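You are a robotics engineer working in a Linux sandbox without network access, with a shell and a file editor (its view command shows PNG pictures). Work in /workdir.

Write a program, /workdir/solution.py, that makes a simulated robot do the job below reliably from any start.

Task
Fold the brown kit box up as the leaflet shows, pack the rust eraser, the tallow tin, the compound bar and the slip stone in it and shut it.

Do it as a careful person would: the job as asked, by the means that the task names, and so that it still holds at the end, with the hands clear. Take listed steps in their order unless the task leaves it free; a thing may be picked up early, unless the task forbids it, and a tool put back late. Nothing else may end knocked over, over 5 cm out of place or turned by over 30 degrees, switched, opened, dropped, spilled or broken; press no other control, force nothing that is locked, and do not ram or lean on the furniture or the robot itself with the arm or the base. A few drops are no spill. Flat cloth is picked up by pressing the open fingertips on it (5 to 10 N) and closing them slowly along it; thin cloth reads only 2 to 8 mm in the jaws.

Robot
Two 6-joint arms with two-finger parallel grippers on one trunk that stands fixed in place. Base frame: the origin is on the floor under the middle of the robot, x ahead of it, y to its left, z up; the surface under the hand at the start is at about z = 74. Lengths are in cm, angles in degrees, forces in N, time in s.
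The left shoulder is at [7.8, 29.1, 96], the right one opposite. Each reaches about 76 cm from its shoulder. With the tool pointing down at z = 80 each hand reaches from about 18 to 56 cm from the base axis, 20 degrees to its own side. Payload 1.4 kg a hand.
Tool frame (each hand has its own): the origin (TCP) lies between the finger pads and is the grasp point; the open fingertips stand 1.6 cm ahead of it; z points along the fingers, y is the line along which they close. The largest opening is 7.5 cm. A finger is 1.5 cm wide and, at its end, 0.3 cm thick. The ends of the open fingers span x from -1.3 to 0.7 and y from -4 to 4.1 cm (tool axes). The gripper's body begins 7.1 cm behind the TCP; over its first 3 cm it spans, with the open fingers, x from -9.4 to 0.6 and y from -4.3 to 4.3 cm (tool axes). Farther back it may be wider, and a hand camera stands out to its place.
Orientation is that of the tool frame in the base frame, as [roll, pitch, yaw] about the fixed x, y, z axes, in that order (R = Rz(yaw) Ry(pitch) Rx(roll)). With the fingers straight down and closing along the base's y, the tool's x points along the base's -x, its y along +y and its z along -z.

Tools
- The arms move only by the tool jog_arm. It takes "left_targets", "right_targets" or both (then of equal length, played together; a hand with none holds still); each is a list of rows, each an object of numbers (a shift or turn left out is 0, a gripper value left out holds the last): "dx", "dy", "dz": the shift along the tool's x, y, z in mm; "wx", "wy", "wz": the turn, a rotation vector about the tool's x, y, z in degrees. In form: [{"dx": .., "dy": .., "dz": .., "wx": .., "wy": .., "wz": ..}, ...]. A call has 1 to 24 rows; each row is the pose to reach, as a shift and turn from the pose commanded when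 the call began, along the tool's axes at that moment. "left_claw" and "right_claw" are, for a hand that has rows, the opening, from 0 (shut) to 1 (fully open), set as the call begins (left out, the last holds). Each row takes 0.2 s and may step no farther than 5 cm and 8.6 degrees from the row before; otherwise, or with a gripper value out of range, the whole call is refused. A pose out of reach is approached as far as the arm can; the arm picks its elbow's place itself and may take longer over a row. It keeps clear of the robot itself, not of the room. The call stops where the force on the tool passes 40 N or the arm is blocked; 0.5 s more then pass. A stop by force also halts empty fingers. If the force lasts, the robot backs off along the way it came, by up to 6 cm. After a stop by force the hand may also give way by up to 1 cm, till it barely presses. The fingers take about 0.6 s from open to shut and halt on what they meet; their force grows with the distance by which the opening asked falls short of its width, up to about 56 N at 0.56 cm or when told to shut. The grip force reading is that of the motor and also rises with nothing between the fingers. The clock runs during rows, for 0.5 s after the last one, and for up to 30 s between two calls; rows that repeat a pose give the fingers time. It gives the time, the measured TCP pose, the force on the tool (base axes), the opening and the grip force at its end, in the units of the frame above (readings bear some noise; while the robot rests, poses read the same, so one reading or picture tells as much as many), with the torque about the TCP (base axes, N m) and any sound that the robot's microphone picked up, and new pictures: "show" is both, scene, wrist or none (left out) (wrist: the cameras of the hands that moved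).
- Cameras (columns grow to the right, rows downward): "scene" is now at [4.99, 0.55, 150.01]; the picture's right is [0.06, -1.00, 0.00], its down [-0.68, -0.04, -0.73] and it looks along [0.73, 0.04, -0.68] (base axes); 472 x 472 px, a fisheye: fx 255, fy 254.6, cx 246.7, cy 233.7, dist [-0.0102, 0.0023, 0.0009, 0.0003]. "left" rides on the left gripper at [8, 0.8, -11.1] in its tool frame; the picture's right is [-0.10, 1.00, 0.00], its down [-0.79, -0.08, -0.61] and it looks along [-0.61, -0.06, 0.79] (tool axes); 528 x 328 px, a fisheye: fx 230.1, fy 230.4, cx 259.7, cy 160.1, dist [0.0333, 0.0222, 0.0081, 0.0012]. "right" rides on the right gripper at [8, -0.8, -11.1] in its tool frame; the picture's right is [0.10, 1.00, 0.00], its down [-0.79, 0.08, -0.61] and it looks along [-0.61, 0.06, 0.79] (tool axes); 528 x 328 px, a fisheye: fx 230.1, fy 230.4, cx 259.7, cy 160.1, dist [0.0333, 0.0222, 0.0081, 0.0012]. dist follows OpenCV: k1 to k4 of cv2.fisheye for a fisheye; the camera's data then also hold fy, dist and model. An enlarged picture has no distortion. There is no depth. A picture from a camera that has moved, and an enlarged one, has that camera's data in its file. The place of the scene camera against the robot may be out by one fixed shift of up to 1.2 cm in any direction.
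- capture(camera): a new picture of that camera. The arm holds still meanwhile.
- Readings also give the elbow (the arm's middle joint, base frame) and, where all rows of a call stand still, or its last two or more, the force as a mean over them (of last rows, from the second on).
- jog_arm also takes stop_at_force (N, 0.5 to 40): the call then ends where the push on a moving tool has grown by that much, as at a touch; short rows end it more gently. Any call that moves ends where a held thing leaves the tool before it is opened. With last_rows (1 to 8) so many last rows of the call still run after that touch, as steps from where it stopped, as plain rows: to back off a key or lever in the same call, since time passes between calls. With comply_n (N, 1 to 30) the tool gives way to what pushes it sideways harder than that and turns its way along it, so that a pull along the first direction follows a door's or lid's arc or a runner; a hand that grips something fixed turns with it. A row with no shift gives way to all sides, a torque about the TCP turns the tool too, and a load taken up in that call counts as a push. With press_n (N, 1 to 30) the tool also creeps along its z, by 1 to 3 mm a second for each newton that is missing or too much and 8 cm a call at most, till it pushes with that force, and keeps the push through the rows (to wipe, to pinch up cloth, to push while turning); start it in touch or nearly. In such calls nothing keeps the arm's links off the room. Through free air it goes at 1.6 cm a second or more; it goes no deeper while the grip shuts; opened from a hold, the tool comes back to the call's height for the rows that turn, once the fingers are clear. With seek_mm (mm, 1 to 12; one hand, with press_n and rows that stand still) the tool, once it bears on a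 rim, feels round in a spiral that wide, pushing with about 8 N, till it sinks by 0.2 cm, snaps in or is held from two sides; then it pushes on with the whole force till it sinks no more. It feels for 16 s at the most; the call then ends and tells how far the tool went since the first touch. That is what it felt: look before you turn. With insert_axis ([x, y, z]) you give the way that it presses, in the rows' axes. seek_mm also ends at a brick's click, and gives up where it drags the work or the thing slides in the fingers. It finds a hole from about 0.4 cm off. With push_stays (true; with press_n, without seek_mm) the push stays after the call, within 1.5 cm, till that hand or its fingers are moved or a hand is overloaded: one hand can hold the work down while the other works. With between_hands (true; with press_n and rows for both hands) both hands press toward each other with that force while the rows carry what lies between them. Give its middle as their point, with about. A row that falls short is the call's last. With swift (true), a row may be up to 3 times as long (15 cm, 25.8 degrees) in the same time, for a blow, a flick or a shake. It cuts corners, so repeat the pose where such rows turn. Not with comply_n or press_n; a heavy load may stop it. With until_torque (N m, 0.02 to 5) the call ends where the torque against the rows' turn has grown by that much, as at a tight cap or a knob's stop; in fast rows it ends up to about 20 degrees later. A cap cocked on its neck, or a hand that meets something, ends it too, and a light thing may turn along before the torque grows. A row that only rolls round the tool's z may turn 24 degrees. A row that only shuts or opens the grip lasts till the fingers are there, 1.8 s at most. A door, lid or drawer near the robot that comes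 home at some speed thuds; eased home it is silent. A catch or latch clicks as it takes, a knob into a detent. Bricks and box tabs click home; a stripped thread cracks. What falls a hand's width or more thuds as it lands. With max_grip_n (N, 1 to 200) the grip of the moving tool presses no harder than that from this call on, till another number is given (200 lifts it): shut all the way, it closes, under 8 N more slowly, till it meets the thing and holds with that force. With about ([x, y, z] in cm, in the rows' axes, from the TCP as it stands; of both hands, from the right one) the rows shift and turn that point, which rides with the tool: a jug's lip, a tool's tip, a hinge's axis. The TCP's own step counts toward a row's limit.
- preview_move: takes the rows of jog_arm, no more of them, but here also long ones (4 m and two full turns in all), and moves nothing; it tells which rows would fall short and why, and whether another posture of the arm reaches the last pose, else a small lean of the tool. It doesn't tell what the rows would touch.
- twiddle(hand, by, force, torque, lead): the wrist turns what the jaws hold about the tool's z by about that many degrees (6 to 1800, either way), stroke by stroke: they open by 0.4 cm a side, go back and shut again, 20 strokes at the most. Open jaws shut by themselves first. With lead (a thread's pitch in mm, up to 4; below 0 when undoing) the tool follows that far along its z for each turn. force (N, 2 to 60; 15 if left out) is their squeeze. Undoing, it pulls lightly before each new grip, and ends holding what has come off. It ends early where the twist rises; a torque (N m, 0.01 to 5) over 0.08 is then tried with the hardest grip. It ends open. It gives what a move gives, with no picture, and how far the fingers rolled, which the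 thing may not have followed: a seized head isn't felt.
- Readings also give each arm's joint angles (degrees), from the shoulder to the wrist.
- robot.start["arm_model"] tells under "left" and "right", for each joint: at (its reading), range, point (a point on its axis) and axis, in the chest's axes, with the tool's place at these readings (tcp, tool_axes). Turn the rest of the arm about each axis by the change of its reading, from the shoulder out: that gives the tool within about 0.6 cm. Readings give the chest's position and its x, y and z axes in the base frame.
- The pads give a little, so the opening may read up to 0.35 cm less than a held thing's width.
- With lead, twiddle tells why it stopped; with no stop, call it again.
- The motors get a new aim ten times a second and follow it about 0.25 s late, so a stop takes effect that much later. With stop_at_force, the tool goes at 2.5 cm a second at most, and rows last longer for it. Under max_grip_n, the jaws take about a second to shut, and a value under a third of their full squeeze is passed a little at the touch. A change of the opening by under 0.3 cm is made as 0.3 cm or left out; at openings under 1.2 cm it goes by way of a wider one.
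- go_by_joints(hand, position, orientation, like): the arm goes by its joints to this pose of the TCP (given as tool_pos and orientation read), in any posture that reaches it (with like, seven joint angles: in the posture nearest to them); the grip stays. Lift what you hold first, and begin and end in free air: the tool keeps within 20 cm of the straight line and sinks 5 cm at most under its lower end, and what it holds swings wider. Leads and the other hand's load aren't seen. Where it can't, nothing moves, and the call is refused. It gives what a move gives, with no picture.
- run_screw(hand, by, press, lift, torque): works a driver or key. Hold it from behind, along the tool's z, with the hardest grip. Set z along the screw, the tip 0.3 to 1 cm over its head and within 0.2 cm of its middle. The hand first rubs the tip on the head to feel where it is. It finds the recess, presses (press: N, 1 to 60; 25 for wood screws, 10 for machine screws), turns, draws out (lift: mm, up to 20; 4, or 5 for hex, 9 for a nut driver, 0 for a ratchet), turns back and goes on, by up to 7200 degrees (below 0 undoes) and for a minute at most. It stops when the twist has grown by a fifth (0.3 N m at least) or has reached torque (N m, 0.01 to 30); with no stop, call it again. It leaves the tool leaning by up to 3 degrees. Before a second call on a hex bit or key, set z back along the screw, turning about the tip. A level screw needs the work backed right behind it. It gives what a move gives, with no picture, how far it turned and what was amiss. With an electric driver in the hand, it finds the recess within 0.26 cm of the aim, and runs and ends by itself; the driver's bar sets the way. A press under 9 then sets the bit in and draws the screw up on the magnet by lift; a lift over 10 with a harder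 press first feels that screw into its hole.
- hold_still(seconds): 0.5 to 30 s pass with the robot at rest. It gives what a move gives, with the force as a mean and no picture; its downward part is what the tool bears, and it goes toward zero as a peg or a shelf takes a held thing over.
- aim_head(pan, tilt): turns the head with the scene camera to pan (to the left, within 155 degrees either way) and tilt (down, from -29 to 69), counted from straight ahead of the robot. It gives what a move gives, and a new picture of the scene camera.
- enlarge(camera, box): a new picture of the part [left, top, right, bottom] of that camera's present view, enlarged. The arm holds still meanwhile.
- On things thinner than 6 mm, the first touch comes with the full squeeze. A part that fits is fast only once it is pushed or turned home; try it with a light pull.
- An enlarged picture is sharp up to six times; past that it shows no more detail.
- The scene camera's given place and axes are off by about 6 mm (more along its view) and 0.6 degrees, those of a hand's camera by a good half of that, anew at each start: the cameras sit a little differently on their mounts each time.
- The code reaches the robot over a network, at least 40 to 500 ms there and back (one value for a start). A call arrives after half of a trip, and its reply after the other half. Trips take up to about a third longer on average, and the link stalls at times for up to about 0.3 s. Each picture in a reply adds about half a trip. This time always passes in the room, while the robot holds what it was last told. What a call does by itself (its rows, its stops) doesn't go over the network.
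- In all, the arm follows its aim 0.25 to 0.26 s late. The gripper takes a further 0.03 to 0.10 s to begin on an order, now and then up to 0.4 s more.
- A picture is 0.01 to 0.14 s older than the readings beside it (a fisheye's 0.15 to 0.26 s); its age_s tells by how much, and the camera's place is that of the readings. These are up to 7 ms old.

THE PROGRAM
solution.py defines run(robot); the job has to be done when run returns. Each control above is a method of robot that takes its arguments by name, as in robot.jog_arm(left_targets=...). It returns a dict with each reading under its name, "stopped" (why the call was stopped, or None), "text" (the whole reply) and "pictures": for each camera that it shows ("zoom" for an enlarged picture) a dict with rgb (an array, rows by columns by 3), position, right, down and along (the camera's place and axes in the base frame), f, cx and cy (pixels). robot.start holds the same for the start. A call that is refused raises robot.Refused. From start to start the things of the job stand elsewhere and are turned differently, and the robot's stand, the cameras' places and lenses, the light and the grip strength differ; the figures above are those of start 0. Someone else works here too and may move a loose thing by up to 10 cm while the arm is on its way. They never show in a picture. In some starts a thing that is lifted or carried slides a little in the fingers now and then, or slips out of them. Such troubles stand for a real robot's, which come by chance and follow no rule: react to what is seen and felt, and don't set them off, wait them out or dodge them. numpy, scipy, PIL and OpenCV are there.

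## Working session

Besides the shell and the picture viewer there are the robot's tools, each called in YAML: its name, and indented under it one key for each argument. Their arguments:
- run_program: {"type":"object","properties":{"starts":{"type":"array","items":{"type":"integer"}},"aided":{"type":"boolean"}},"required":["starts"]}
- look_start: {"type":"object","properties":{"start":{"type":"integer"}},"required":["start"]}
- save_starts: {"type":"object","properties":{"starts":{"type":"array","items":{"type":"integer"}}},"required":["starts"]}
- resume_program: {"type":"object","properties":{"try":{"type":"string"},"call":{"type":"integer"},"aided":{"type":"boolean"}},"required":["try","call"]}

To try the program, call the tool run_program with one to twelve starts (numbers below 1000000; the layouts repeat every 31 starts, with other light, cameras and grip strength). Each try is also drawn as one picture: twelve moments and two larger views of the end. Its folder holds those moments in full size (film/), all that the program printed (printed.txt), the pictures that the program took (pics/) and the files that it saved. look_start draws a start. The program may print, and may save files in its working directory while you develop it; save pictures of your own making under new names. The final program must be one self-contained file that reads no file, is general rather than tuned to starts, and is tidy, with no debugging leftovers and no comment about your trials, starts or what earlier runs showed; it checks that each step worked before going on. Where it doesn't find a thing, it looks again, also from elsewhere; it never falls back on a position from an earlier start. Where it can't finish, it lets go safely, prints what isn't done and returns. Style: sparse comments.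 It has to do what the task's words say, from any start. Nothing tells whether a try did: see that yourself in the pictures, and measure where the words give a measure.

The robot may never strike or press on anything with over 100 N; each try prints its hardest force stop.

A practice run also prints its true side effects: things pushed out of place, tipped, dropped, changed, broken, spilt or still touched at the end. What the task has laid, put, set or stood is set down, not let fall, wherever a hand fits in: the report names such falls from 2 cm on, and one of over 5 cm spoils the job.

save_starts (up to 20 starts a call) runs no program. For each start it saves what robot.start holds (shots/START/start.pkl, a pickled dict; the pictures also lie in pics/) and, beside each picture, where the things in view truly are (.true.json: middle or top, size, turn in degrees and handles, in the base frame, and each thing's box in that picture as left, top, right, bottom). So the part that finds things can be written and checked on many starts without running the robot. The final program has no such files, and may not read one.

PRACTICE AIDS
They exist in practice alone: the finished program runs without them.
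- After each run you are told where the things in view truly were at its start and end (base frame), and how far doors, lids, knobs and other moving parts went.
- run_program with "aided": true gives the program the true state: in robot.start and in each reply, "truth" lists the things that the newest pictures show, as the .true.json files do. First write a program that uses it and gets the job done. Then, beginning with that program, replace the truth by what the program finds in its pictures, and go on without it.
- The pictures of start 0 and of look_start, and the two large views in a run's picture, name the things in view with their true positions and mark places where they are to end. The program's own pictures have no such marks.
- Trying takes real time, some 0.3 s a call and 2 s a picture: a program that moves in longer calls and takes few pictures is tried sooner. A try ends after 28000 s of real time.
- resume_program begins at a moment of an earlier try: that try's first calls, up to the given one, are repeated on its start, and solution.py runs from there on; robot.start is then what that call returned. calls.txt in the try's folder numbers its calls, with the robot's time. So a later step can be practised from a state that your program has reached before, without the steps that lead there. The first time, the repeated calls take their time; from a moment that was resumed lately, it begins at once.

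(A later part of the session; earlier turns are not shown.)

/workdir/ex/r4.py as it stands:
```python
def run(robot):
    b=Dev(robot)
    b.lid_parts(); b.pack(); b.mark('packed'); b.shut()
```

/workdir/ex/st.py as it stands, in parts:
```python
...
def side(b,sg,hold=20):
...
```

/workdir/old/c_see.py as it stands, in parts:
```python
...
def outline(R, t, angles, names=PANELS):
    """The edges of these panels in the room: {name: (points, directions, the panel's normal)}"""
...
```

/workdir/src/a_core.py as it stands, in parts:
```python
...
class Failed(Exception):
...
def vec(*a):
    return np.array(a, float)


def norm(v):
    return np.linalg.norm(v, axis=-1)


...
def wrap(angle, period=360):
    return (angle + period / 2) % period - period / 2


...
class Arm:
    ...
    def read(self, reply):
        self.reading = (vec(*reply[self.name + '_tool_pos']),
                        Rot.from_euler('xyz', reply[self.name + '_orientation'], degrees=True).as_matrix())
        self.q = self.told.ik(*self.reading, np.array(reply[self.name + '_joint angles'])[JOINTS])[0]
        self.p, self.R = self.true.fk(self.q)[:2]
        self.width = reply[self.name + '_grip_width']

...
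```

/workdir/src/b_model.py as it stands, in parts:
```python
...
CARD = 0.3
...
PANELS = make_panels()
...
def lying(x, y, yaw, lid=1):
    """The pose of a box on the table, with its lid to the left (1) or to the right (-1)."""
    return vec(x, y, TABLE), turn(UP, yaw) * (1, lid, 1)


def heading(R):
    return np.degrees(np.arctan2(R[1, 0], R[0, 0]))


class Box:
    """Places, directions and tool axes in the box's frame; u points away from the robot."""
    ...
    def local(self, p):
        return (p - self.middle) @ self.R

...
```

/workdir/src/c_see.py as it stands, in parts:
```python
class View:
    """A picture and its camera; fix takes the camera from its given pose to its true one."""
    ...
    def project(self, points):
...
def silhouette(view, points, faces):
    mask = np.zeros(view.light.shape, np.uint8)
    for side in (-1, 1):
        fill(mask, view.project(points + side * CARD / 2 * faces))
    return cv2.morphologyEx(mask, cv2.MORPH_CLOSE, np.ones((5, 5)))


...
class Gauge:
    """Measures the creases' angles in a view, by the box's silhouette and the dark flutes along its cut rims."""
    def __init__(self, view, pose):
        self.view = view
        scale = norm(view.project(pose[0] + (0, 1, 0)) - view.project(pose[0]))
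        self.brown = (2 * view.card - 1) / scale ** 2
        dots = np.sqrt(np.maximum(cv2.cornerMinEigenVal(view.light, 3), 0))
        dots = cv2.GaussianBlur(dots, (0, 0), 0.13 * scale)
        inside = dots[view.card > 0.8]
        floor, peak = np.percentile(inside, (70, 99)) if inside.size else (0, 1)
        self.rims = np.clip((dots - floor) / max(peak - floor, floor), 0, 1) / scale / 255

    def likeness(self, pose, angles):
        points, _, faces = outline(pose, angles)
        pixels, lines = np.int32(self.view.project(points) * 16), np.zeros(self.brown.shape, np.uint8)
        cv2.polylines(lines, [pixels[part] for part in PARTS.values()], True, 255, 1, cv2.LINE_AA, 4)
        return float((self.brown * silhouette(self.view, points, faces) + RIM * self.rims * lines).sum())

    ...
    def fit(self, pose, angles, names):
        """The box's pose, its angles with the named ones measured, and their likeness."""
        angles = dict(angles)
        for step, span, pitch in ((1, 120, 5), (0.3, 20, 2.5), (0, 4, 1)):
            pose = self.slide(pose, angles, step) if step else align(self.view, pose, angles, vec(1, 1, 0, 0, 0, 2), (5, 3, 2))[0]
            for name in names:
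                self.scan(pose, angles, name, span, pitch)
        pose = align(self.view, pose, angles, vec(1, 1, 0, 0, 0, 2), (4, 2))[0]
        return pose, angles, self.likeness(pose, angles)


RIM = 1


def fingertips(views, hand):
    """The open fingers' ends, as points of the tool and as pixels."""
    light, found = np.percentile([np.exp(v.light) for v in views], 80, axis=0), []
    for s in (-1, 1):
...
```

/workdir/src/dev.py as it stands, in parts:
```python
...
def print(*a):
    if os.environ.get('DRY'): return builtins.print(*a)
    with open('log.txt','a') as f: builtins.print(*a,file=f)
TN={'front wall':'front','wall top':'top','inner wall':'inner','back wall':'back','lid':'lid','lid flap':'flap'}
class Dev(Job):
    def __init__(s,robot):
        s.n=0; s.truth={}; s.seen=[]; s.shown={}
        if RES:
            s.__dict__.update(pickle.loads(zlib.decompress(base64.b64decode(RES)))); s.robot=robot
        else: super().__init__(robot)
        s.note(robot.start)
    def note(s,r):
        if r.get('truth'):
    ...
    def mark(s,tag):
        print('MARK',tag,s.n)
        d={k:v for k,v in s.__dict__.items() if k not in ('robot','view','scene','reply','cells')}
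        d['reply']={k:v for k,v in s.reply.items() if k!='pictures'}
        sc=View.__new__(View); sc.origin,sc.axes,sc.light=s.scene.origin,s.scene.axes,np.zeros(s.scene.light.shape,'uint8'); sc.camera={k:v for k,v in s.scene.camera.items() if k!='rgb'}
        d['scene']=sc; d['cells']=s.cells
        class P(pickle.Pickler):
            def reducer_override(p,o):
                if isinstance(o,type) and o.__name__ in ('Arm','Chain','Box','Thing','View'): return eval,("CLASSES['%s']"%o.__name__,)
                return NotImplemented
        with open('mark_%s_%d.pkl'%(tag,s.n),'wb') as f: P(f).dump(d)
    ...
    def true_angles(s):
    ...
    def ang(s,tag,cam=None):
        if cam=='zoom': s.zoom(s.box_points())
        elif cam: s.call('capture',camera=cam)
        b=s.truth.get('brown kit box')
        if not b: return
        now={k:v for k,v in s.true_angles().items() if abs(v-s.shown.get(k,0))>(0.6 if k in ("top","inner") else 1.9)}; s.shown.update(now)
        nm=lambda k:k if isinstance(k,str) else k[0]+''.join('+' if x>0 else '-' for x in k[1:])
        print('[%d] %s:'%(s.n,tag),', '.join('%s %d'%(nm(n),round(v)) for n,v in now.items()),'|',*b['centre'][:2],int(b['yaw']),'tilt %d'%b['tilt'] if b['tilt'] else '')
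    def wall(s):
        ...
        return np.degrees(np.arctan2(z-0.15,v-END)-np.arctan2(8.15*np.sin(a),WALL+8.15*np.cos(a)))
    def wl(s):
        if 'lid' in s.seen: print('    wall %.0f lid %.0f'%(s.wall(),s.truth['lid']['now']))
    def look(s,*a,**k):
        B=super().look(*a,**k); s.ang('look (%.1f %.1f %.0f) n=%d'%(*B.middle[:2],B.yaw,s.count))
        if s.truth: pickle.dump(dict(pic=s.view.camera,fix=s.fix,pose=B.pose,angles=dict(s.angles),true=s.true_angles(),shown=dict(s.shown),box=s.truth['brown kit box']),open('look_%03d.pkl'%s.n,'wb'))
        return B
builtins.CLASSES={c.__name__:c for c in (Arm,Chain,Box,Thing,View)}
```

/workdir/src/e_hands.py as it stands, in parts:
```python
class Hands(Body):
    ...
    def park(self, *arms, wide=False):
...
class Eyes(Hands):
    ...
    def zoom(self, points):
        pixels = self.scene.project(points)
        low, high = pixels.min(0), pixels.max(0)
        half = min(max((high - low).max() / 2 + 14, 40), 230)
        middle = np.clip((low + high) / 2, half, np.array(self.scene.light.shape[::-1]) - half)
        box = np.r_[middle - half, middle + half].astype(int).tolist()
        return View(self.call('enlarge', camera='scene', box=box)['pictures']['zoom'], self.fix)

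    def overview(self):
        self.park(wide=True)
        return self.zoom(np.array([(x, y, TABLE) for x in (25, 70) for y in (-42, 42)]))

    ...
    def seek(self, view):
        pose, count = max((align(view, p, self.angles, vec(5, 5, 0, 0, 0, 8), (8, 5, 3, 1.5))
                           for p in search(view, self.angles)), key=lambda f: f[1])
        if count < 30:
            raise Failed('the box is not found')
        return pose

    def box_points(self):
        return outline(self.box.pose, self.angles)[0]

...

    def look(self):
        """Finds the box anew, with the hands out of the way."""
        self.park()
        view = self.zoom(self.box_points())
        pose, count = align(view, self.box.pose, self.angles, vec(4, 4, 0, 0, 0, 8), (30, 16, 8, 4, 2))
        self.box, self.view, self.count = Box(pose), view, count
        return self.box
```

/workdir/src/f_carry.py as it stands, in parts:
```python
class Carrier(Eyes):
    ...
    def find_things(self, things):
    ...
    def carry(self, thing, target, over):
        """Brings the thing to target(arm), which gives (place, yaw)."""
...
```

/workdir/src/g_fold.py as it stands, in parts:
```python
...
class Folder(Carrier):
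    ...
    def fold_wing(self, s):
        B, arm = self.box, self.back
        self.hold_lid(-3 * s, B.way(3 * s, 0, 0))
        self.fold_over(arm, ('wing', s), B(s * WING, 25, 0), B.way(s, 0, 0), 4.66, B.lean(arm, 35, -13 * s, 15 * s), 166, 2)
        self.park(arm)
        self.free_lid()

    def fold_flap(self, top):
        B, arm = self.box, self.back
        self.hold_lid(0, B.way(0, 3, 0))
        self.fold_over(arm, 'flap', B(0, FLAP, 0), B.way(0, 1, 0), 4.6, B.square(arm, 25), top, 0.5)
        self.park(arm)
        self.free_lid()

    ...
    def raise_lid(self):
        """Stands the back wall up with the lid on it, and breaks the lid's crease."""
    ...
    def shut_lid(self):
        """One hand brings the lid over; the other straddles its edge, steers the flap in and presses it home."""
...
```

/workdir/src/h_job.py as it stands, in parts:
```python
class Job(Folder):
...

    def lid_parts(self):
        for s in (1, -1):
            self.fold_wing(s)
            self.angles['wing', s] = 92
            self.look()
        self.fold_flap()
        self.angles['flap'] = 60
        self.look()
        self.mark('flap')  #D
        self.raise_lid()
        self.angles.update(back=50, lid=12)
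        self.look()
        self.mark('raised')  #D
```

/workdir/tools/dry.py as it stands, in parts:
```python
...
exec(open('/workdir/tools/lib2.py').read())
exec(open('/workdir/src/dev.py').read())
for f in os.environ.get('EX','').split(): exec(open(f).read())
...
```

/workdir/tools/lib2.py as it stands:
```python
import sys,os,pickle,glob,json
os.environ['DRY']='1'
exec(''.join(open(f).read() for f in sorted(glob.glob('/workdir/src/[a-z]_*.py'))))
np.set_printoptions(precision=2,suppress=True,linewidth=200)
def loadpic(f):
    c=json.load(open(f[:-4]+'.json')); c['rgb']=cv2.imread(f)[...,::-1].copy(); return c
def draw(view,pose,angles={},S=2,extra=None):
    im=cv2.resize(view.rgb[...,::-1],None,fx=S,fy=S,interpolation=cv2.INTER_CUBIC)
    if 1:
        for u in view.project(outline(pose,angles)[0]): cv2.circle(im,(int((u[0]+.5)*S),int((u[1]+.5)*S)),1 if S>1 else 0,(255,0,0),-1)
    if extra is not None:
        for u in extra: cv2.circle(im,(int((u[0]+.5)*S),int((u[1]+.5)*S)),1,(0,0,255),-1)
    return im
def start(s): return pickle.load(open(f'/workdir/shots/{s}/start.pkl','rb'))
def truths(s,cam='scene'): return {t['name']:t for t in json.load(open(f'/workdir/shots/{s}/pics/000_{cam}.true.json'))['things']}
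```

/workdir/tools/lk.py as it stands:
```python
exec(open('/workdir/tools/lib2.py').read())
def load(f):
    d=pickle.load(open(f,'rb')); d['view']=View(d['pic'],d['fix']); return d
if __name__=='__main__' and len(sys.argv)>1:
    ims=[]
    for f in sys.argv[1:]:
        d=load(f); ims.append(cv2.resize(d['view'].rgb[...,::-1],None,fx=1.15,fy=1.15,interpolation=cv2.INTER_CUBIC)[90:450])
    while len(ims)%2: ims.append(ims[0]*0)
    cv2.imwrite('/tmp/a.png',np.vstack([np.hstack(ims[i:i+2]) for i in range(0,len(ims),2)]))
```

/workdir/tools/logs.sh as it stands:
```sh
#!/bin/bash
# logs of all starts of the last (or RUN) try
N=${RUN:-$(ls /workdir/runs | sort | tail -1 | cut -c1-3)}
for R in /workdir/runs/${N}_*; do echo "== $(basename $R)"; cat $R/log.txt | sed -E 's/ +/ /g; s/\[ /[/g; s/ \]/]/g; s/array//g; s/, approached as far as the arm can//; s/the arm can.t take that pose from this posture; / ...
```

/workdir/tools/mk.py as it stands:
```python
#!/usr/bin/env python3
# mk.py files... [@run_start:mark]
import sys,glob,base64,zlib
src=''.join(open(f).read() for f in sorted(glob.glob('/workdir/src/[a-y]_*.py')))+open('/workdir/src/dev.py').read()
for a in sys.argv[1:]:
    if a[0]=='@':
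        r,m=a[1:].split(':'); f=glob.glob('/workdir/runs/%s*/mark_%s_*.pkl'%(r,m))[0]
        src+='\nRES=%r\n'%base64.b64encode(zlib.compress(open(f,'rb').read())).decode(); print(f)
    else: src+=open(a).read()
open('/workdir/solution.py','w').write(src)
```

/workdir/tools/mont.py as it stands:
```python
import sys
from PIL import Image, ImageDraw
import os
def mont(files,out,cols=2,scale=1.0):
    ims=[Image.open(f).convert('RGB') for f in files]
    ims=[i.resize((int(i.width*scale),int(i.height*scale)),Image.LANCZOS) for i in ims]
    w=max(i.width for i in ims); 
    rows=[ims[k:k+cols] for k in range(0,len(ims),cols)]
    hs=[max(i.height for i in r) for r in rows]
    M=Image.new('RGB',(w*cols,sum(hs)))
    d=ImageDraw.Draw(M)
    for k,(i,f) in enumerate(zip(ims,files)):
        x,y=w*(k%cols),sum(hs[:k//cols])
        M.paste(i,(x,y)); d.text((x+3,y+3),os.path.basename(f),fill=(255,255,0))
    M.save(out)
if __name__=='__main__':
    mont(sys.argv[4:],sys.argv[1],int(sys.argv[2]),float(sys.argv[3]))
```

```bash
cd /workdir; python3 - <<'EOF'
def sub(f,a,b,n=1):
    s=open(f).read(); assert s.count(a)>=1,(f,a); open(f,'w').write(s.replace(a,b) if n==0 else s.replace(a,b,n))
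c='src/c_see.py'
sub(c,'''        return pose, angles, self.likeness(pose, angles)


RIM = 1
''','''        return pose, angles, self.likeness(pose, angles)

    def agreement(self, pose, angles):
        """The share of the silhouette that is card, less the share of a band round it that is."""
        mask = silhouette(self.view, *outline(pose, angles)[::2]) > 0
        gap = cv2.distanceTransform(np.uint8(~mask), cv2.DIST_L2, 3) / self.scale
        card = self.view.card > 0.5
        return card[mask].mean() - card[(gap > 0.3) & (gap < 1.5)].mean() if mask.any() else 0
''')
sub(c,"scale = norm(view.project(pose[0] + (0, 1, 0))","self.scale = scale = norm(view.project(pose[0] + (0, 1, 0))")
sub(c,"RIM * self.rims","self.rims")
e='src/e_hands.py'
s=open(e).read(); i=s.index('    def look(self)')
s=s[:i]+'''    def look(self, *names, guesses=({},)):
        """Finds the box anew, with the hands out of the way, and measures the named creases."""
        self.park()
        for attempt in range(4):
            last = self.box.pose
            view = self.zoom(self.box_points())
            gauge = Gauge(view, last)
            pose, angles, _ = max((gauge.fit(last, {**self.angles, **guess}, names) for guess in guesses), key=lambda f: f[2])
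            self.box, agreement = Box(pose), gauge.agreement(pose, angles)
            self.view, self.count, self.before = view, agreement, (last, dict(self.angles), names, guesses)  #D
            if agreement > 0.75 and norm(pose[0] - last[0]) < 3 or attempt == 3 and agreement > 0.55:
                self.angles = angles
                return
            if agreement <= 0.75 and attempt < 3:
                self.park(wide=True)
                if attempt == 1:
                    self.box = Box(self.seek(self.overview()))
        raise Failed('the box is not found as it should be')
'''
open(e,'w').write(s)
d='src/dev.py'
s=open(d).read(); i=s.index('    def look('); j=s.index('builtins.CLASSES')
s=s[:i]+'''    def look(s,*a,**k):
        try: super().look(*a,**k)
        finally:
            B=s.box; s.ang('look (%.1f %.1f %.0f) q=%.2f %s'%(*B.middle[:2],B.yaw,s.count,' '.join('%s=%d'%(nm(n),s.angles.get(n,0)) for n in a)))
            if s.truth: pickle.dump(dict(pic=s.view.camera,fix=s.fix,pose=B.pose,angles=dict(s.angles),before=s.before,true=s.true_angles(),shown=dict(s.shown),box=s.truth['brown kit box']),open('look_%03d.pkl'%s.n,'wb'))
'''+s[j:]
s=s.replace("        nm=lambda k:k if isinstance(k,str) else k[0]+''.join('+' if x>0 else '-' for x in k[1:])\n","")
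s=s.replace("class Dev(Job):","nm=lambda k:k if isinstance(k,str) else k[0]+''.join('+' if x>0 else '-' for x in k[1:])\nclass Dev(Job):")
s=s.replace("('robot','view','scene','reply','cells')","('robot','view','scene','reply','cells','before')")
open(d,'w').write(s)

h='src/h_job.py'
s=open(h).read(); i=s.index('    def lid_parts(')
s=s[:i]+'''    def lid_parts(self):
        for s in (1, -1):
            self.fold_wing(s)
            self.angles['wing', s] = 92
            self.look(('wing', s))
        self.fold_flap(117)
        self.angles['flap'] = 60
        self.look('flap')
        self.mark('flap')  #D
        self.raise_lid()
        self.angles.update(back=45, lid=12)
        self.look('back')
        self.mark('raised')  #D

    def packed(self, thing):
        u, v, _ = self.box.local(thing.place)
        return abs(u) < 7 and abs(v) < 6.5

    def pack(self):
        """Two things go into each half of the tray, side by side."""
        slots = dict(zip(self.things, ((-1, 2.9), (1, -2.4), (1, 3.6), (-1, -3.3))))
        self.find_things(self.things)
        for thing in self.things:
            s, v = slots[thing]
            self.carry(thing, lambda arm: (self.box(3.9 * s, v, CARD), self.box.yaw), 25)
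            self.ang('packed', 'zoom'); self.where()  #D
        self.look()

    def shut(self):
        self.shut_lid()
        self.angles.update(back=90, lid=90)
        self.look('lid')
'''
open(h,'w').write(s)
sub(d,"    def wl(s):","""    def where(s):
        b=s.truth.get('brown kit box')
        if not b: return
        B=Box(lying(*b['centre'][:2],wrap(b['yaw'],180),s.box.lid))
        print('    ',*['%s %s %d%s'%(t.name.split()[1],B.local(vec(*s.truth[t.name]['centre'])),wrap(s.truth[t.name]['yaw']-B.yaw,180),' tilt %d'%s.truth[t.name]['tilt'] if s.truth[t.name].get('tilt') else '') for t in s.things if t.name in s.truth])
    def wl(s):""")
EOF
cat > tools/gt.py <<'EOF'
import sys,time
files=sys.argv[1:]; sys.argv=sys.argv[:1]
exec(open('/workdir/tools/lk.py').read())
nm=lambda k:k if isinstance(k,str) else k[0]+''.join('+' if x>0 else '-' for x in k[1:])
rng=np.random.default_rng(0)
for f in files:
    d=load(f); b=d['box']; lid=1 if np.linalg.det(d['pose'][1])>0 else -1
    T={**d['shown'],**d['true']}
    last,A,names,guesses=d.get('before') or (d['pose'],d['angles'],[],({},))
    if os.environ.get('N'): names=[n for n in PANELS if nm(n) in os.environ['N'].split() and n in A]
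    t=time.time(); g=Gauge(d['view'],last)
    pose,ang,sc=max((g.fit(last,{**A,**x},names) for x in guesses),key=lambda f:f[2])
    print(f[5:f.rindex('/')].replace('start','')+f[-8:-4],'%.1fs'%(time.time()-t),'%5.2f %5.2f %4.1f'%(*(pose[0][:2]-b['centre'][:2]),wrap(heading(pose[1])-b['yaw'],180)),'q%.2f'%g.agreement(pose,ang),'TILT' if b['tilt'] else '',' '.join('%s %d/%d'%(nm(n),ang[n],T.get(n,0)) for n in names))
EOF
python3 tools/gt.py runs/*/look_*.pkl; python3 -c "
import json;print([t for t in json.load(open('shots/7/pics/000_scene.true.json'))['things'] if 'eraser' in t['name'] or t['name']=='brown kit box'])"
```

```text
048_23_015 0.0s -0.31 -0.14 -0.6 q0.91  
048_23_038 0.0s -0.31 -0.14 -0.6 q0.91  
048_23_044 0.0s -0.35 -0.12 -0.5 q0.99  
048_23_053 0.0s -0.23 -0.15 -0.2 q0.99  
048_5_015 0.0s  0.09  0.56  0.1 q0.87  
048_5_048 0.1s  0.08  0.55  0.1 q0.88  
048_5_057 0.0s  0.02  0.58 -0.6 q0.87  
048_5_066 0.0s  0.05  0.63 -0.3 q0.85  
048_5_075 0.0s  0.02  0.63  0.2 q0.85  
048_7_016 0.0s -0.47 -0.62 -0.4 q0.98  
048_7_038 0.0s -0.49 -0.63 -0.4 q0.99  
048_7_047 0.0s -0.39 -0.48 -0.2 q0.98  
048_7_053 0.0s -0.38 -0.53 -0.1 q0.96  
049_7_066 0.0s -0.49 -0.52  0.1 q0.98  
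049_7_092 0.0s -0.35 -0.51 -0.2 q0.96  
049_7_106 0.0s -0.45 -0.51  0.3 q0.99  
049_7_130 0.0s -0.41 -0.50 -0.4 q0.98  
049_7_143 0.0s -0.41 -0.53 -0.0 q0.99  
049_7_156 0.0s -0.40 -0.51 -0.1 q0.98  
049_7_169 0.0s -0.44 -0.53 -0.3 q0.98  
049_7_182 0.0s -0.49 -0.54  0.5 q0.99  
049_7_196 0.1s -0.53 -0.51  0.1 q0.99  
049_7_221 0.1s -0.49 -0.50  0.3 q0.85  
050_7_227 0.1s -0.44 -0.47  0.1 q0.98  
051_7_229 0.1s -0.52 -0.53  0.1 q0.85  
053_7_234 0.1s -0.45 -0.52  0.1 q0.98  
053_7_251 0.1s -0.44 -0.48  0.1 q0.67  
053_7_253 0.1s -0.45 -0.47 -0.0 q0.67  
054_7_248 0.1s -0.47 -0.57  0.2 q0.98  
054_7_254 0.1s -0.49 -0.51  0.2 q0.98  
054_7_268 0.1s -0.53 -0.52 -0.3 q0.98  
054_7_282 0.1s -0.45 -0.51  0.1 q0.98  
054_7_297 0.1s -0.49 -0.47  0.7 q0.96  
054_7_319 0.1s  0.89  0.94 12.0 q0.76 TILT 
054_7_340 0.1s -0.63 -0.29  2.3 q0.86  
054_7_357 0.1s -0.49 -0.57  0.2 q0.79  
054_7_371 0.1s -0.80 -0.12  3.4 q0.68  
[{'name': 'brown kit box', 'centre': [49.0, 9.5, 74.1], 'size': [19.3, 17.3, 0.3], 'yaw': -11.0, 'tilt': 0, 'foot_top_z': [74.0, 74.3], 'box': [169, 235, 227, 286]}, {'name': 'rust eraser', 'centre': [51.5, 43.6, 75.3], 'size': [6.4, 4.0, 2.0], 'yaw': -150.0, 'tilt': 0, 'foot_top_z': [74.3, 76.3], 'box': [102, 250, 118, 270]}]
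```

```bash
cd /workdir; python3 tools/dry.py 'b.rock_back(); b.shut_lid()' 42,-6,1,27 40,6,-1,22 44,-6,1,36 2>&1 | cut -c1-200; python3 tools/mk.py ex/r4.py @054_start7:back
```

```text
42,-6,1,27 b.rock_back()
42,-6,1,27  b.shut_lid()
Traceback (most recent call last):
  File "/workdir/tools/dry.py", line 56, in <module>
    builtins.print(spec,stmt); b.park(); exec(stmt)
                                         ~~~~^^^^^^
  File "<string>", line 1
    b.shut_lid()
IndentationError: unexpected indent
/workdir/runs/054_start7/mark_back_297.pkl
```

resume_program:
  try: "054_start7"
  call: 297
  aided: true

```text
start 7: the program ran to its end; ended at 987 s after 167 calls; force stops 0; side effects: kit stone was dropped, not set down; kit tallow was dropped, not set down; tallow tin was let fall 25 cm into its place; slip stone was let fall 24 cm into its place; picture: runs/055_start7/film.png
truly, at the start (base frame, cm): brown kit box middle [49.0, 9.5, 74.1], turned -11.0 degrees; rust eraser middle [51.5, 43.6, 75.3], turned -150.0 degrees; brown kit box inside top [49.0, 9.6, 74.3], turned -11.0 degrees; tallow tin middle [45.0, -21.5, 75.0], turned 175.0 degrees; compound bar middle [38.2, 50.7, 75.0], turned 119.0 degrees; slip stone middle [52.5, -36.4, 74.9], turned -92.0 degrees; brown kit box left back ear middle [39.1, 23.0, 74.1], turned to 0.0 degrees (shut 90.0, open 0.0); brown kit box left side middle [36.8, 11.9, 74.1], turned to 0.0 degrees (shut 90.0, open 0.0); brown kit box left front ear middle [34.6, 0.9, 74.1], turned to 0.0 degrees (shut 90.0, open 0.0); brown kit box left lid wing middle [42.4, 34.0, 74.2], turned to 0.0 degrees (shut 90.0, open 0.0); brown kit box back wall middle [51.3, 20.7, 74.1], turned to -0.0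 degrees (shut 90.0, open 0.0); brown kit box inner wall middle [45.5, -7.7, 74.1], turned to 0.0 degrees (shut 90.0, open 0.0); brown kit box wall top middle [46.1, -4.8, 74.1], turned to 0.0 degrees (shut 90.0, open 0.0); brown kit box front wall middle [46.7, -1.7, 74.1], turned to -0.0 degrees (shut 90.0, open 0.0); brown kit box lid middle [53.4, 31.4, 74.1], turned to 0.0 degrees (shut 90.0, open 0.0); brown kit box right back ear middle [63.4, 18.0, 74.1], turned to 0.0 degrees (shut 90.0, open 0.0)
truly, at the end (base frame, cm): brown kit box middle [42.7, -2.5, 74.1], turned 1.0 degrees; tallow tin middle [44.6, -25.2, 75.0], turned -160.0 degrees; slip stone middle [38.7, -5.8, 75.2], turned 0.0 degrees; brown kit box left front ear middle [36.0, -10.9, 76.9], turned to 89.6 degrees (shut 90.0, open 0.0); brown kit box wall top middle [42.8, -10.9, 79.7], turned to 82.0 degrees (shut 90.0, open 0.0); brown kit box lid flap middle [42.8, -9.9, 80.0], turned to 92.5 degrees (shut 90.0, open 0.0); brown kit box front wall middle [42.8, -11.2, 76.9], turned to 89.5 degrees (shut 90.0, open 0.0); brown kit box inner wall middle [42.8, -10.5, 77.0], turned to 97.2 degrees (shut 90.0, open 0.0); brown kit box left lid wing middle [31.3, -2.1, 81.1], turned to -2.8 degrees (shut 90.0, open 0.0); brown kit box left back ear middle [35.8, 5.7, 76.9], turned to 90.5 degrees (shut 90.0, open 0.0); brown kit box back wall middle [42.5, 6.3, 76.9], turned to 87.0 degrees (shut 90.0, open 0.0); brown kit box left side middle [33.0, -2.6, 76.9], turned to 89.2 degrees (shut 90.0, open 0.0); brown kit box lid middle [42.6, -1.6, 81.0], turned to 83.7 degrees (shut 90.0, open 0.0)
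truly, parts that move: brown kit box left back ear turns from 90 (shut) to 0 (open) degrees: 0 at the start, 0 to 90.6 on the way, 90.5 at the end; brown kit box left side turns from 90 (shut) to 0 (open) degrees: 0 at the start, 0 to 89.2 on the way, 89.2 at the end; brown kit box left front ear turns from 90 (shut) to 0 (open) degrees: 0 at the start, 0 to 89.8 on the way, 89.6 at the end; brown kit box left lid wing turns from 90 (shut) to 0 (open) degrees: 0 at the start, -18 to 35.9 on the way, -2.8 at the end; brown kit box back wall turns from 90 (shut) to 0 (open) degrees: -0 at the start, -4.5 to 90.5 on the way, 87 at the end; brown kit box inner wall turns from 90 (shut) to 0 (open) degrees: 0 at the start, 0 to 97.2 on the way, 97.2 at the end; brown kit box wall top turns from 90 (shut) to 0 (open) degrees: 0 at the start, 0 to 82.6 on the way, 82 at the end; brown kit box front wall turns from 90 (shut) to 0 (open) degrees: -0 at the start, -0 to 90.5 on the way, 89.5 at the end
```

```bash
cd /workdir; tools/logs.sh | grep -v swing | cut -c1-170
```

```text
== 055_start7
[300] hold r at [-2.6 17.7 0.1] off [0.1 -0.3 -0.4] F [2.5 -0.1 -15.1] w 0.0
[301] lid held: | 42.4 -5.2 -1 tilt 26
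[303] down l at [14.7 25.2 0.6] off [-0.3 0.2 0.2] F [0.4 -0.8 -4.1] w 7.44
[304] in l at [14. 25.1 0.8] off [0.5 0.1 0.2] F [-4.6 -0.4 -2.6] w 7.5
[306] lift: wing+ 68 | 42.4 -5.2 -1 tilt 26
[306] 60 l at [11.3 25.1 4.1] off [-0.3 0.1 0.8] F [-3.8 -1.1 -0.] w 7.47
[313] over: wing+ 170 | 42.4 -5.2 -1 tilt 26
[313] over l at [5.7 25.3 1.4] off [-0.3 0.3 0.1] F [-0.3 -1.1 -5.7] w 7.44
[322] look (41.9 -6.7 -0) q=0.97 wing+=102: wing+ 97 | 42.4 -6.2 -1 
[325] hold r at [2.7 18.1 0.2] off [-0.4 -0.1 -0.4] F [-3.9 -0.8 -15.] w 0.0
[326] lid held: | 42.5 -5.3 -1 tilt 25
[328] down l at [-14.9 25. 1.4] off [0.2 -0. 0.5] F [0.7 -3.2 -7.1] w 7.44
[329] in l at [-13.5 24.9 1.5] off [0. -0.1 0.6] F [4.7 -3.2 -7.6] w 7.47
[331] lift: wing- 16 | 42.5 -5.3 -1 tilt 25
[331] 60 l at [-6.7 24.4 5.] off [4.5 -0.6 1.7] F [1.2 -0.3 -0.7] w 7.44
[334] over: | 42.5 -5.3 -1 tilt 25
[334] over l at [-5. 25.3 1.7] off [0.8 0.3 0.3] F [0.8 -1.5 -4.1] w 7.44
[343] look (42.0 -6.7 -0) q=0.97 wing-=11: | 42.5 -6.2 -1 
[346] hold r at [0. 18.1 0.1] off [-0.1 0. -0.3] F [0.2 2.7 -14.6] w 0.0
[347] lid held: | 42.5 -5.3 -1 tilt 26
[349] down l at [0. 36.4 0.2] off [0. 0.1 0.2] F [-0.2 -0.4 -4.] w 7.44
[350] in l at [-0.2 34.3 0.1] off [-0.2 -0.5 -0.] F [0. -3. -2.2] w 7.47
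[352] lift: flap 74 | 42.5 -5.3 -1 tilt 26
[352] 60 l at [-0.2 31.2 3.8] off [-0.2 -0.8 0.5] F [0.3 -4.1 1.3] w 7.47
[355] over: flap 117 | 42.5 -5.3 -1 tilt 26
[355] over l at [-0.2 28.4 3.7] off [-0.2 -0.4 0.3] F [0.3 -3.9 -2.9] w 7.47
[364] look (42.0 -6.7 -1) q=0.98 flap=61: flap 62 | 42.5 -6.2 -1 
MARK flap 364
[367] hold r at [0.1 -1.5 0.1] off [-0. -0.3 -0.4] F [-0.6 2. -14.] w 0.0
[371] 90: lid 6, back 88 | 42.5 -6.2 -1 
[371] 90 l at [0. 7.7 19.4] off [0. -0.2 0.2] F [0.4 -1. -0.1] w 0.0
 wall 88 lid 6
[373] 30: lid 28, back 90 | 42.5 -6.2 -1 
[373] 30 l at [-0.1 1.8 17.7] off [-0.1 -0. 0.4] F [0. -2. -1.] w 0.0
 wall 91 lid 28
[378] look (42.0 -6.6 -1) q=0.98 back=44: lid 13, back 42 | 42.5 -6.3 -1 
MARK raised 378
[393] packed: | 42.5 -6.3 -1 
 eraser [-4. 3.3 1.3] 0 tin [0.4 -25.1 1.] -25 bar [-5.3 56.9 1.] -60 stone [10.5 -29.9 0.9] 89
 [401] right hand out of reach: row 10 (row 10: the arm would meet the other arm; short by 2.7 cm and 2.0 degrees)
 [402] right hand out of reach: row 1 (row 1: the arm would meet the other arm; short by 1.3 cm and 1.0 degrees)
 [403] right hand out of reach: row 1 (row 1: the arm would meet the other arm; short by 0.4 cm and 0.0 degrees)
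 SOUND 404 thud
[405] packed: | 42.5 -6.3 -1 
 eraser [-4. 3.3 1.3] 0 tin [2.4 -18.9 1.] 21 tilt 180 bar [-5.3 56.9 1.] -60 stone [10.5 -29.9 0.9] 89
 [416] left hand out of reach: row 9 (row 9: short by 1.4 cm and 0.0 degree
[417] packed: ear++ 84, back 35, lid 10 | 42.5 -6.2 -1 
 eraser [-4. 3.2 1.3] 0 tin [2.4 -19. 1.] 21 tilt 180 bar [3.5 4.6 1.3] 0 stone [10.5 -30. 0.9] 89
 [426] right hand out of reach: row 2 (row 2: the arm would meet the other arm; short by 1.5 cm and 2.0 degrees)
 [427] right hand out of reach: row 1 (row 1: the arm would meet the other arm; short by 0.4 cm and 0.0 degrees)
 SOUND 428 thud
[429] packed: | 42.5 -6.2 -1 
 eraser [-4. 3.2 1.3] 0 tin [2.4 -19. 1.] 21 tilt 180 bar [3.5 4.6 1.3] 0 stone [-4. -3. 1.2] -1
[436] look (42.0 -3.7 -0) q=0.66 : | 42.5 -6.2 -1 
MARK packed 436
[439] stop r at [-0.1 -9.6 4.] off [-0.1 -0.6 -0.5] F [1.7 3.1 -0.1] w 0.0
[442] 50: lid 37, back 90, ear++ 90 | 42.5 -3.8 0 
[442] 50 l at [0.1 3.1 11.9] off [0.1 -0.4 1.4] F [-0.6 -1.8 -4.7] w 7.5
 wall 91 lid 37
[444] 68: lid 55, flap 55 | 42.5 -3.8 0 
[444] 68 l at [0. 2.3 9.6] off [0. -0.4 1.] F [-0.5 -1. -4.7] w 7.5
 wall 91 lid 55
[447] on: flap 66, lid 63 | 42.5 -3.8 0 
[447] on r at [0. -2. 10.8] off [0. -0.1 0.5] F [0.3 0.6 -1.5] w 7.47
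 wall 91 lid 63
[449] folded: flap 100, lid 73, back 86 | 42.7 -2.7 1 
[449] folded r at [0.2 1.3 9.4] off [0.2 0.7 0.3] F [0.5 3.1 -0.4] w 7.5
 wall 86 lid 73
[451] 81: flap 105, lid 82, wing- 3 | 42.7 -2.5 1 
[451] 81 r at [0.2 1. 7.6] off [0.2 1. 0.4] F [0.6 2.2 -0.] w 7.5
 wall 87 lid 82
[454] off: flap 93 | 42.7 -2.5 1 
[454] off l at [-0.3 3.8 7.] off [-0.3 0. 0.4] F [0. -1. -5.6] w 7.5
 wall 87 lid 82
[457] down: flap 88, back 88, lid 92, wing+ 95, wing- -18 | 42.7 -2.5 1 
[457] down r at [-0.1 -6.2 5.7] off [-0.1 -0.7 -0.1] F [0.4 1.9 -6.6] w 0.0
[459] 12: | 42.7 -2.5 1 
[459] 12 r at [0. -6.6 5.6] off [0.1 -0.4 -0.2] F [0.1 0.6 -11.8] w 0.0
[464] look (42.2 -2.8 1) q=0.93 lid=92: flap 92, wing- -3, lid 84 | 42.7 -2.5 1 
```

View /workdir/runs/055_start7/film.png

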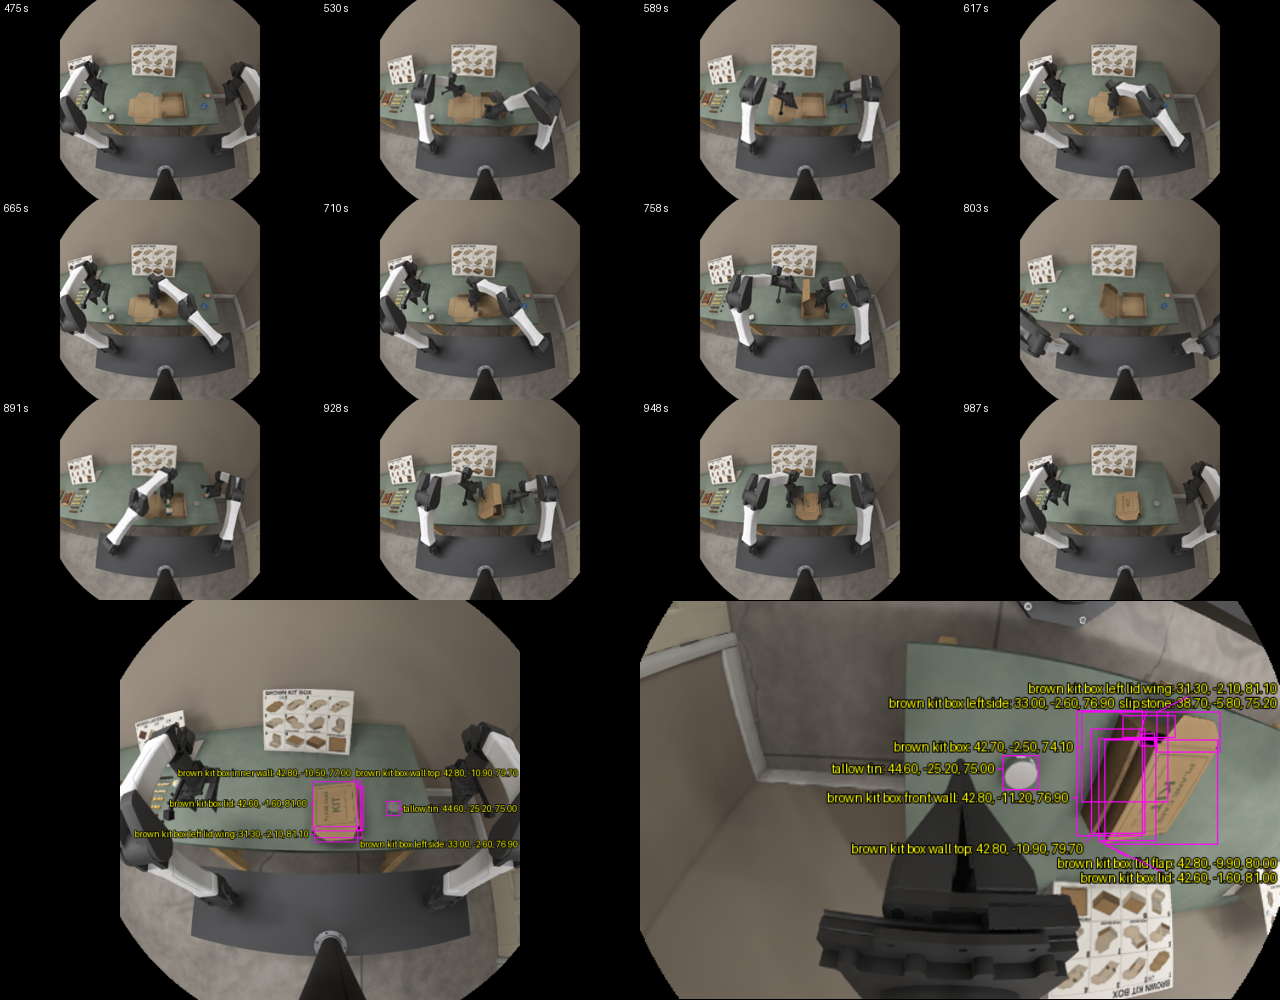

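```bash
cd /workdir; ls runs/055_start7/pics/*.png | xargs -n1 basename | tr '\n' ' '; ls runs/055_start7/film; R=runs/055_start7; python3 tools/mont.py /tmp/a.png 3 0.9 $(ls $R/pics/*zoom*.png | tail -11 | head -9)
```

```text
349_zoom.png 353_scene.png 358_left.png 365_left.png 375_zoom.png 379_scene.png 384_left.png 387_left.png 397_zoom.png 401_scene.png 406_left.png 409_left.png 418_zoom.png 426_scene.png 428_scene.png 433_zoom.png 436_zoom.png 437_zoom.png 440_left.png 449_zoom.png 452_right.png 462_zoom.png 465_left.png 474_zoom.png 477_right.png 487_zoom.png 489_zoom.png 491_zoom.png 492_zoom.png 493_zoom.png 494_zoom.png 500_scene.png 502_zoom.png 505_scene.png 507_left.png 509_right.png 512_zoom.png 515_scene.png 517_scene.png 522_zoom.png 00_475s.png
01_530s.png
02_589s.png
03_617s.png
04_665s.png
05_710s.png
06_758s.png
07_803s.png
08_891s.png
09_928s.png
10_948s.png
11_987s.png
```

View /tmp/a.png

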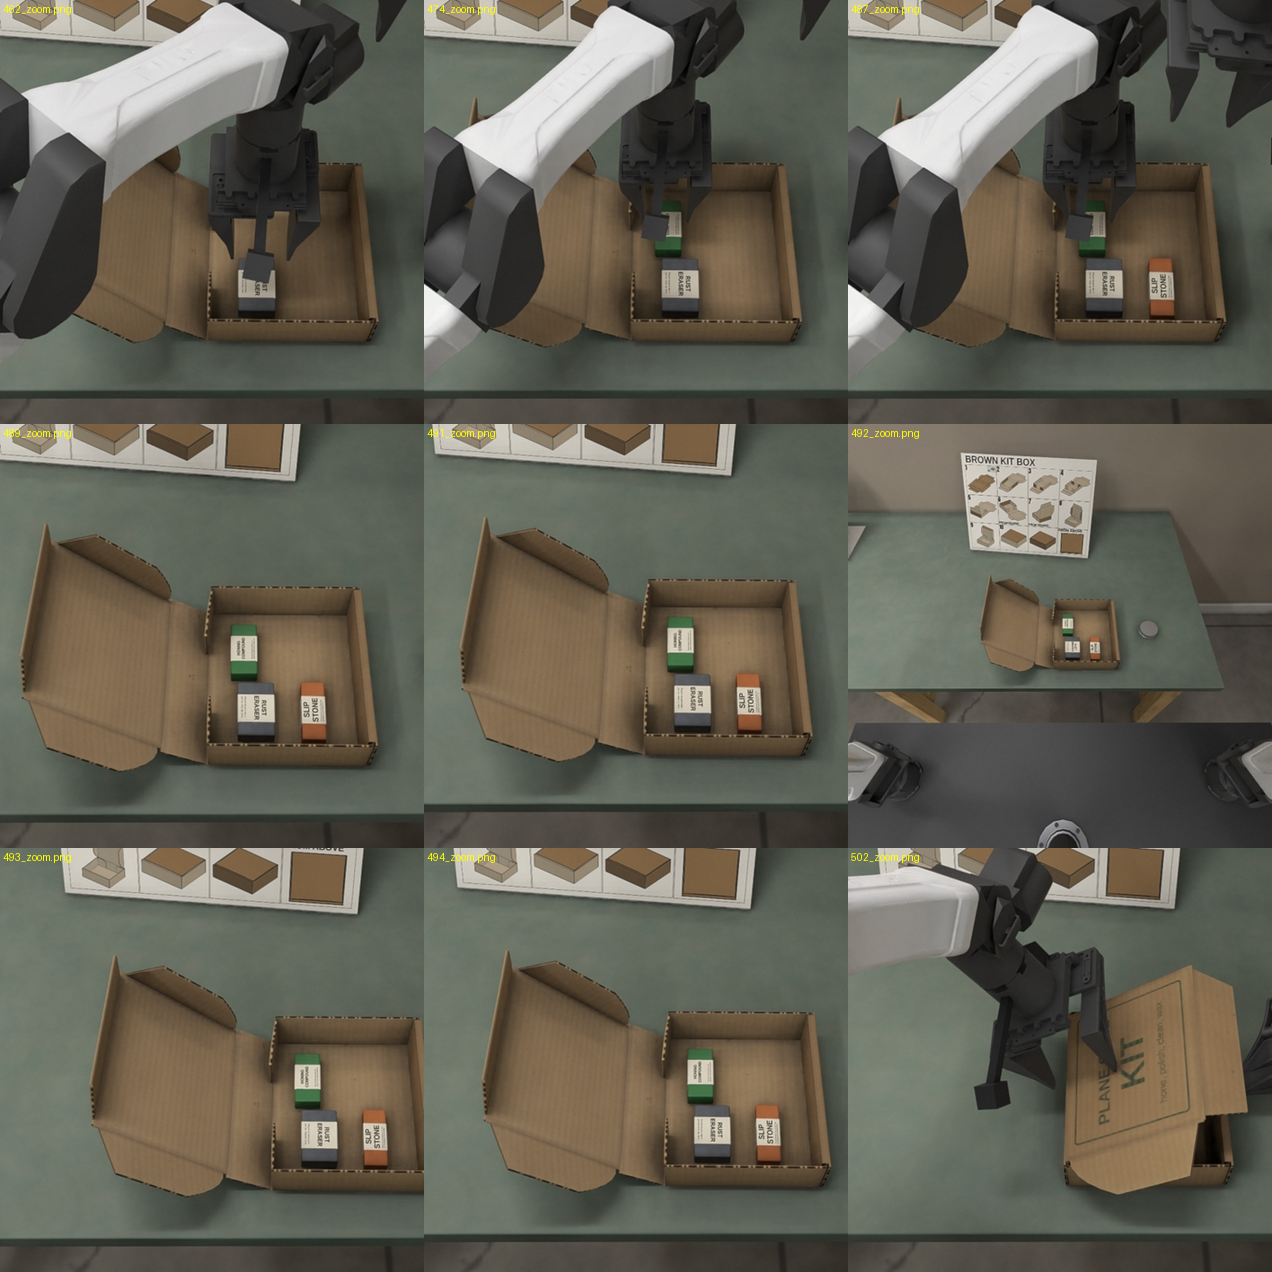

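```bash
cd /workdir; python3 tools/dry.py 'b.fold_wing(-1);b.fold_wing(1);b.rock_back();b.shut_lid()' 42,-6,1,27 39,-6,1,27 43.5,6,-1,26 2>&1 | cut -c1-200; python3 - <<'EOF'
exec(open('/workdir/tools/lib2.py').read())
v=View(loadpic('runs/055_start7/pics/492_zoom.png'))
for p in ((44.6,-25.2,76),):
    c=v.project(vec(*p)-(0.45,0.5,0)); x,y=c.astype(int); print(c, v.hue[y-3:y+4,x-3:x+4].reshape(-1,2).mean(0), v.light[y-3:y+4,x-3:x+4].mean())
EOF
```

```text
42,-6,1,27 b.fold_wing(-1)
   ! go hold_lid [(limit, -6.0, r, j2, 11.0)]
   ! hold_lid fold_wing [(limit, -4.0, r, j2, 4.0)]
   ! hold_lid fold_wing [(limit, -4.0, r, j2, 0.0)]
   ! free_lid fold_wing [(limit, -7.0, r, j2, 17.0)]
   ! go rock_back [(limit, -8.0, r, j2, 0.0)]
42,-6,1,27 b.fold_wing(1)
   ! fold_over fold_wing [(arms, 1.4, q, finger, wrist, 8.0)]
42,-6,1,27 b.rock_back()
42,-6,1,27 b.shut_lid()
   ! go shut_lid [(limit, -4.0, l, j3, 9.0)]
   ! shut_lid <module> [(arms, -0.5, qc, finger, finger, 5.0)]
   ! shut_lid <module> [(arms, -0.4, qc, finger, finger, 0.0)]
   ! shut_lid <module> [(arms, 0.4, qc, finger, finger, 0.0)]
39,-6,1,27 b.fold_wing(-1)
39,-6,1,27 b.fold_wing(1)
   ! fold_over fold_wing [(arms, 1.2, q, finger, wrist, 8.0)]
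39,-6,1,27 b.rock_back()
39,-6,1,27 b.shut_lid()
   ! go shut_lid [(limit, -4.0, l, j3, 9.0)]
   ! shut_lid <module> [(arms, -0.4, qc, finger, finger, 5.0)]
   ! shut_lid <module> [(arms, -0.4, qc, finger, finger, 0.0)]
   ! shut_lid <module> [(arms, 0.5, qc, finger, finger, 0.0)]
43.5,6,-1,26 b.fold_wing(-1)
   ! go hold_lid [(limit, -6.0, l, j2, 12.0)]
   ! hold_lid fold_wing [(limit, -7.0, l, j2, 6.0)]
   ! hold_lid fold_wing [(limit, -7.0, l, j2, 0.0)]
   ! free_lid fold_wing [(limit, -22.0, l, j2, 17.0)]
   ! go rock_back [(limit, -25.0, l, j2, 0.0)]
43.5,6,-1,26 b.fold_wing(1)
43.5,6,-1,26 b.rock_back()
43.5,6,-1,26 b.shut_lid()
   ! go shut_lid [(limit, -4.0, r, j3, 9.0)]
   ! shut_lid <module> [(arms, -0.5, qc, finger, finger, 5.0)]
   ! shut_lid <module> [(arms, -0.5, qc, finger, finger, 0.0)]
   ! shut_lid <module> [(arms, 0.3, qc, finger, finger, 0.0)]
[335.93 226.6 ] [ 0.12 -0.07] 0.02474347
```

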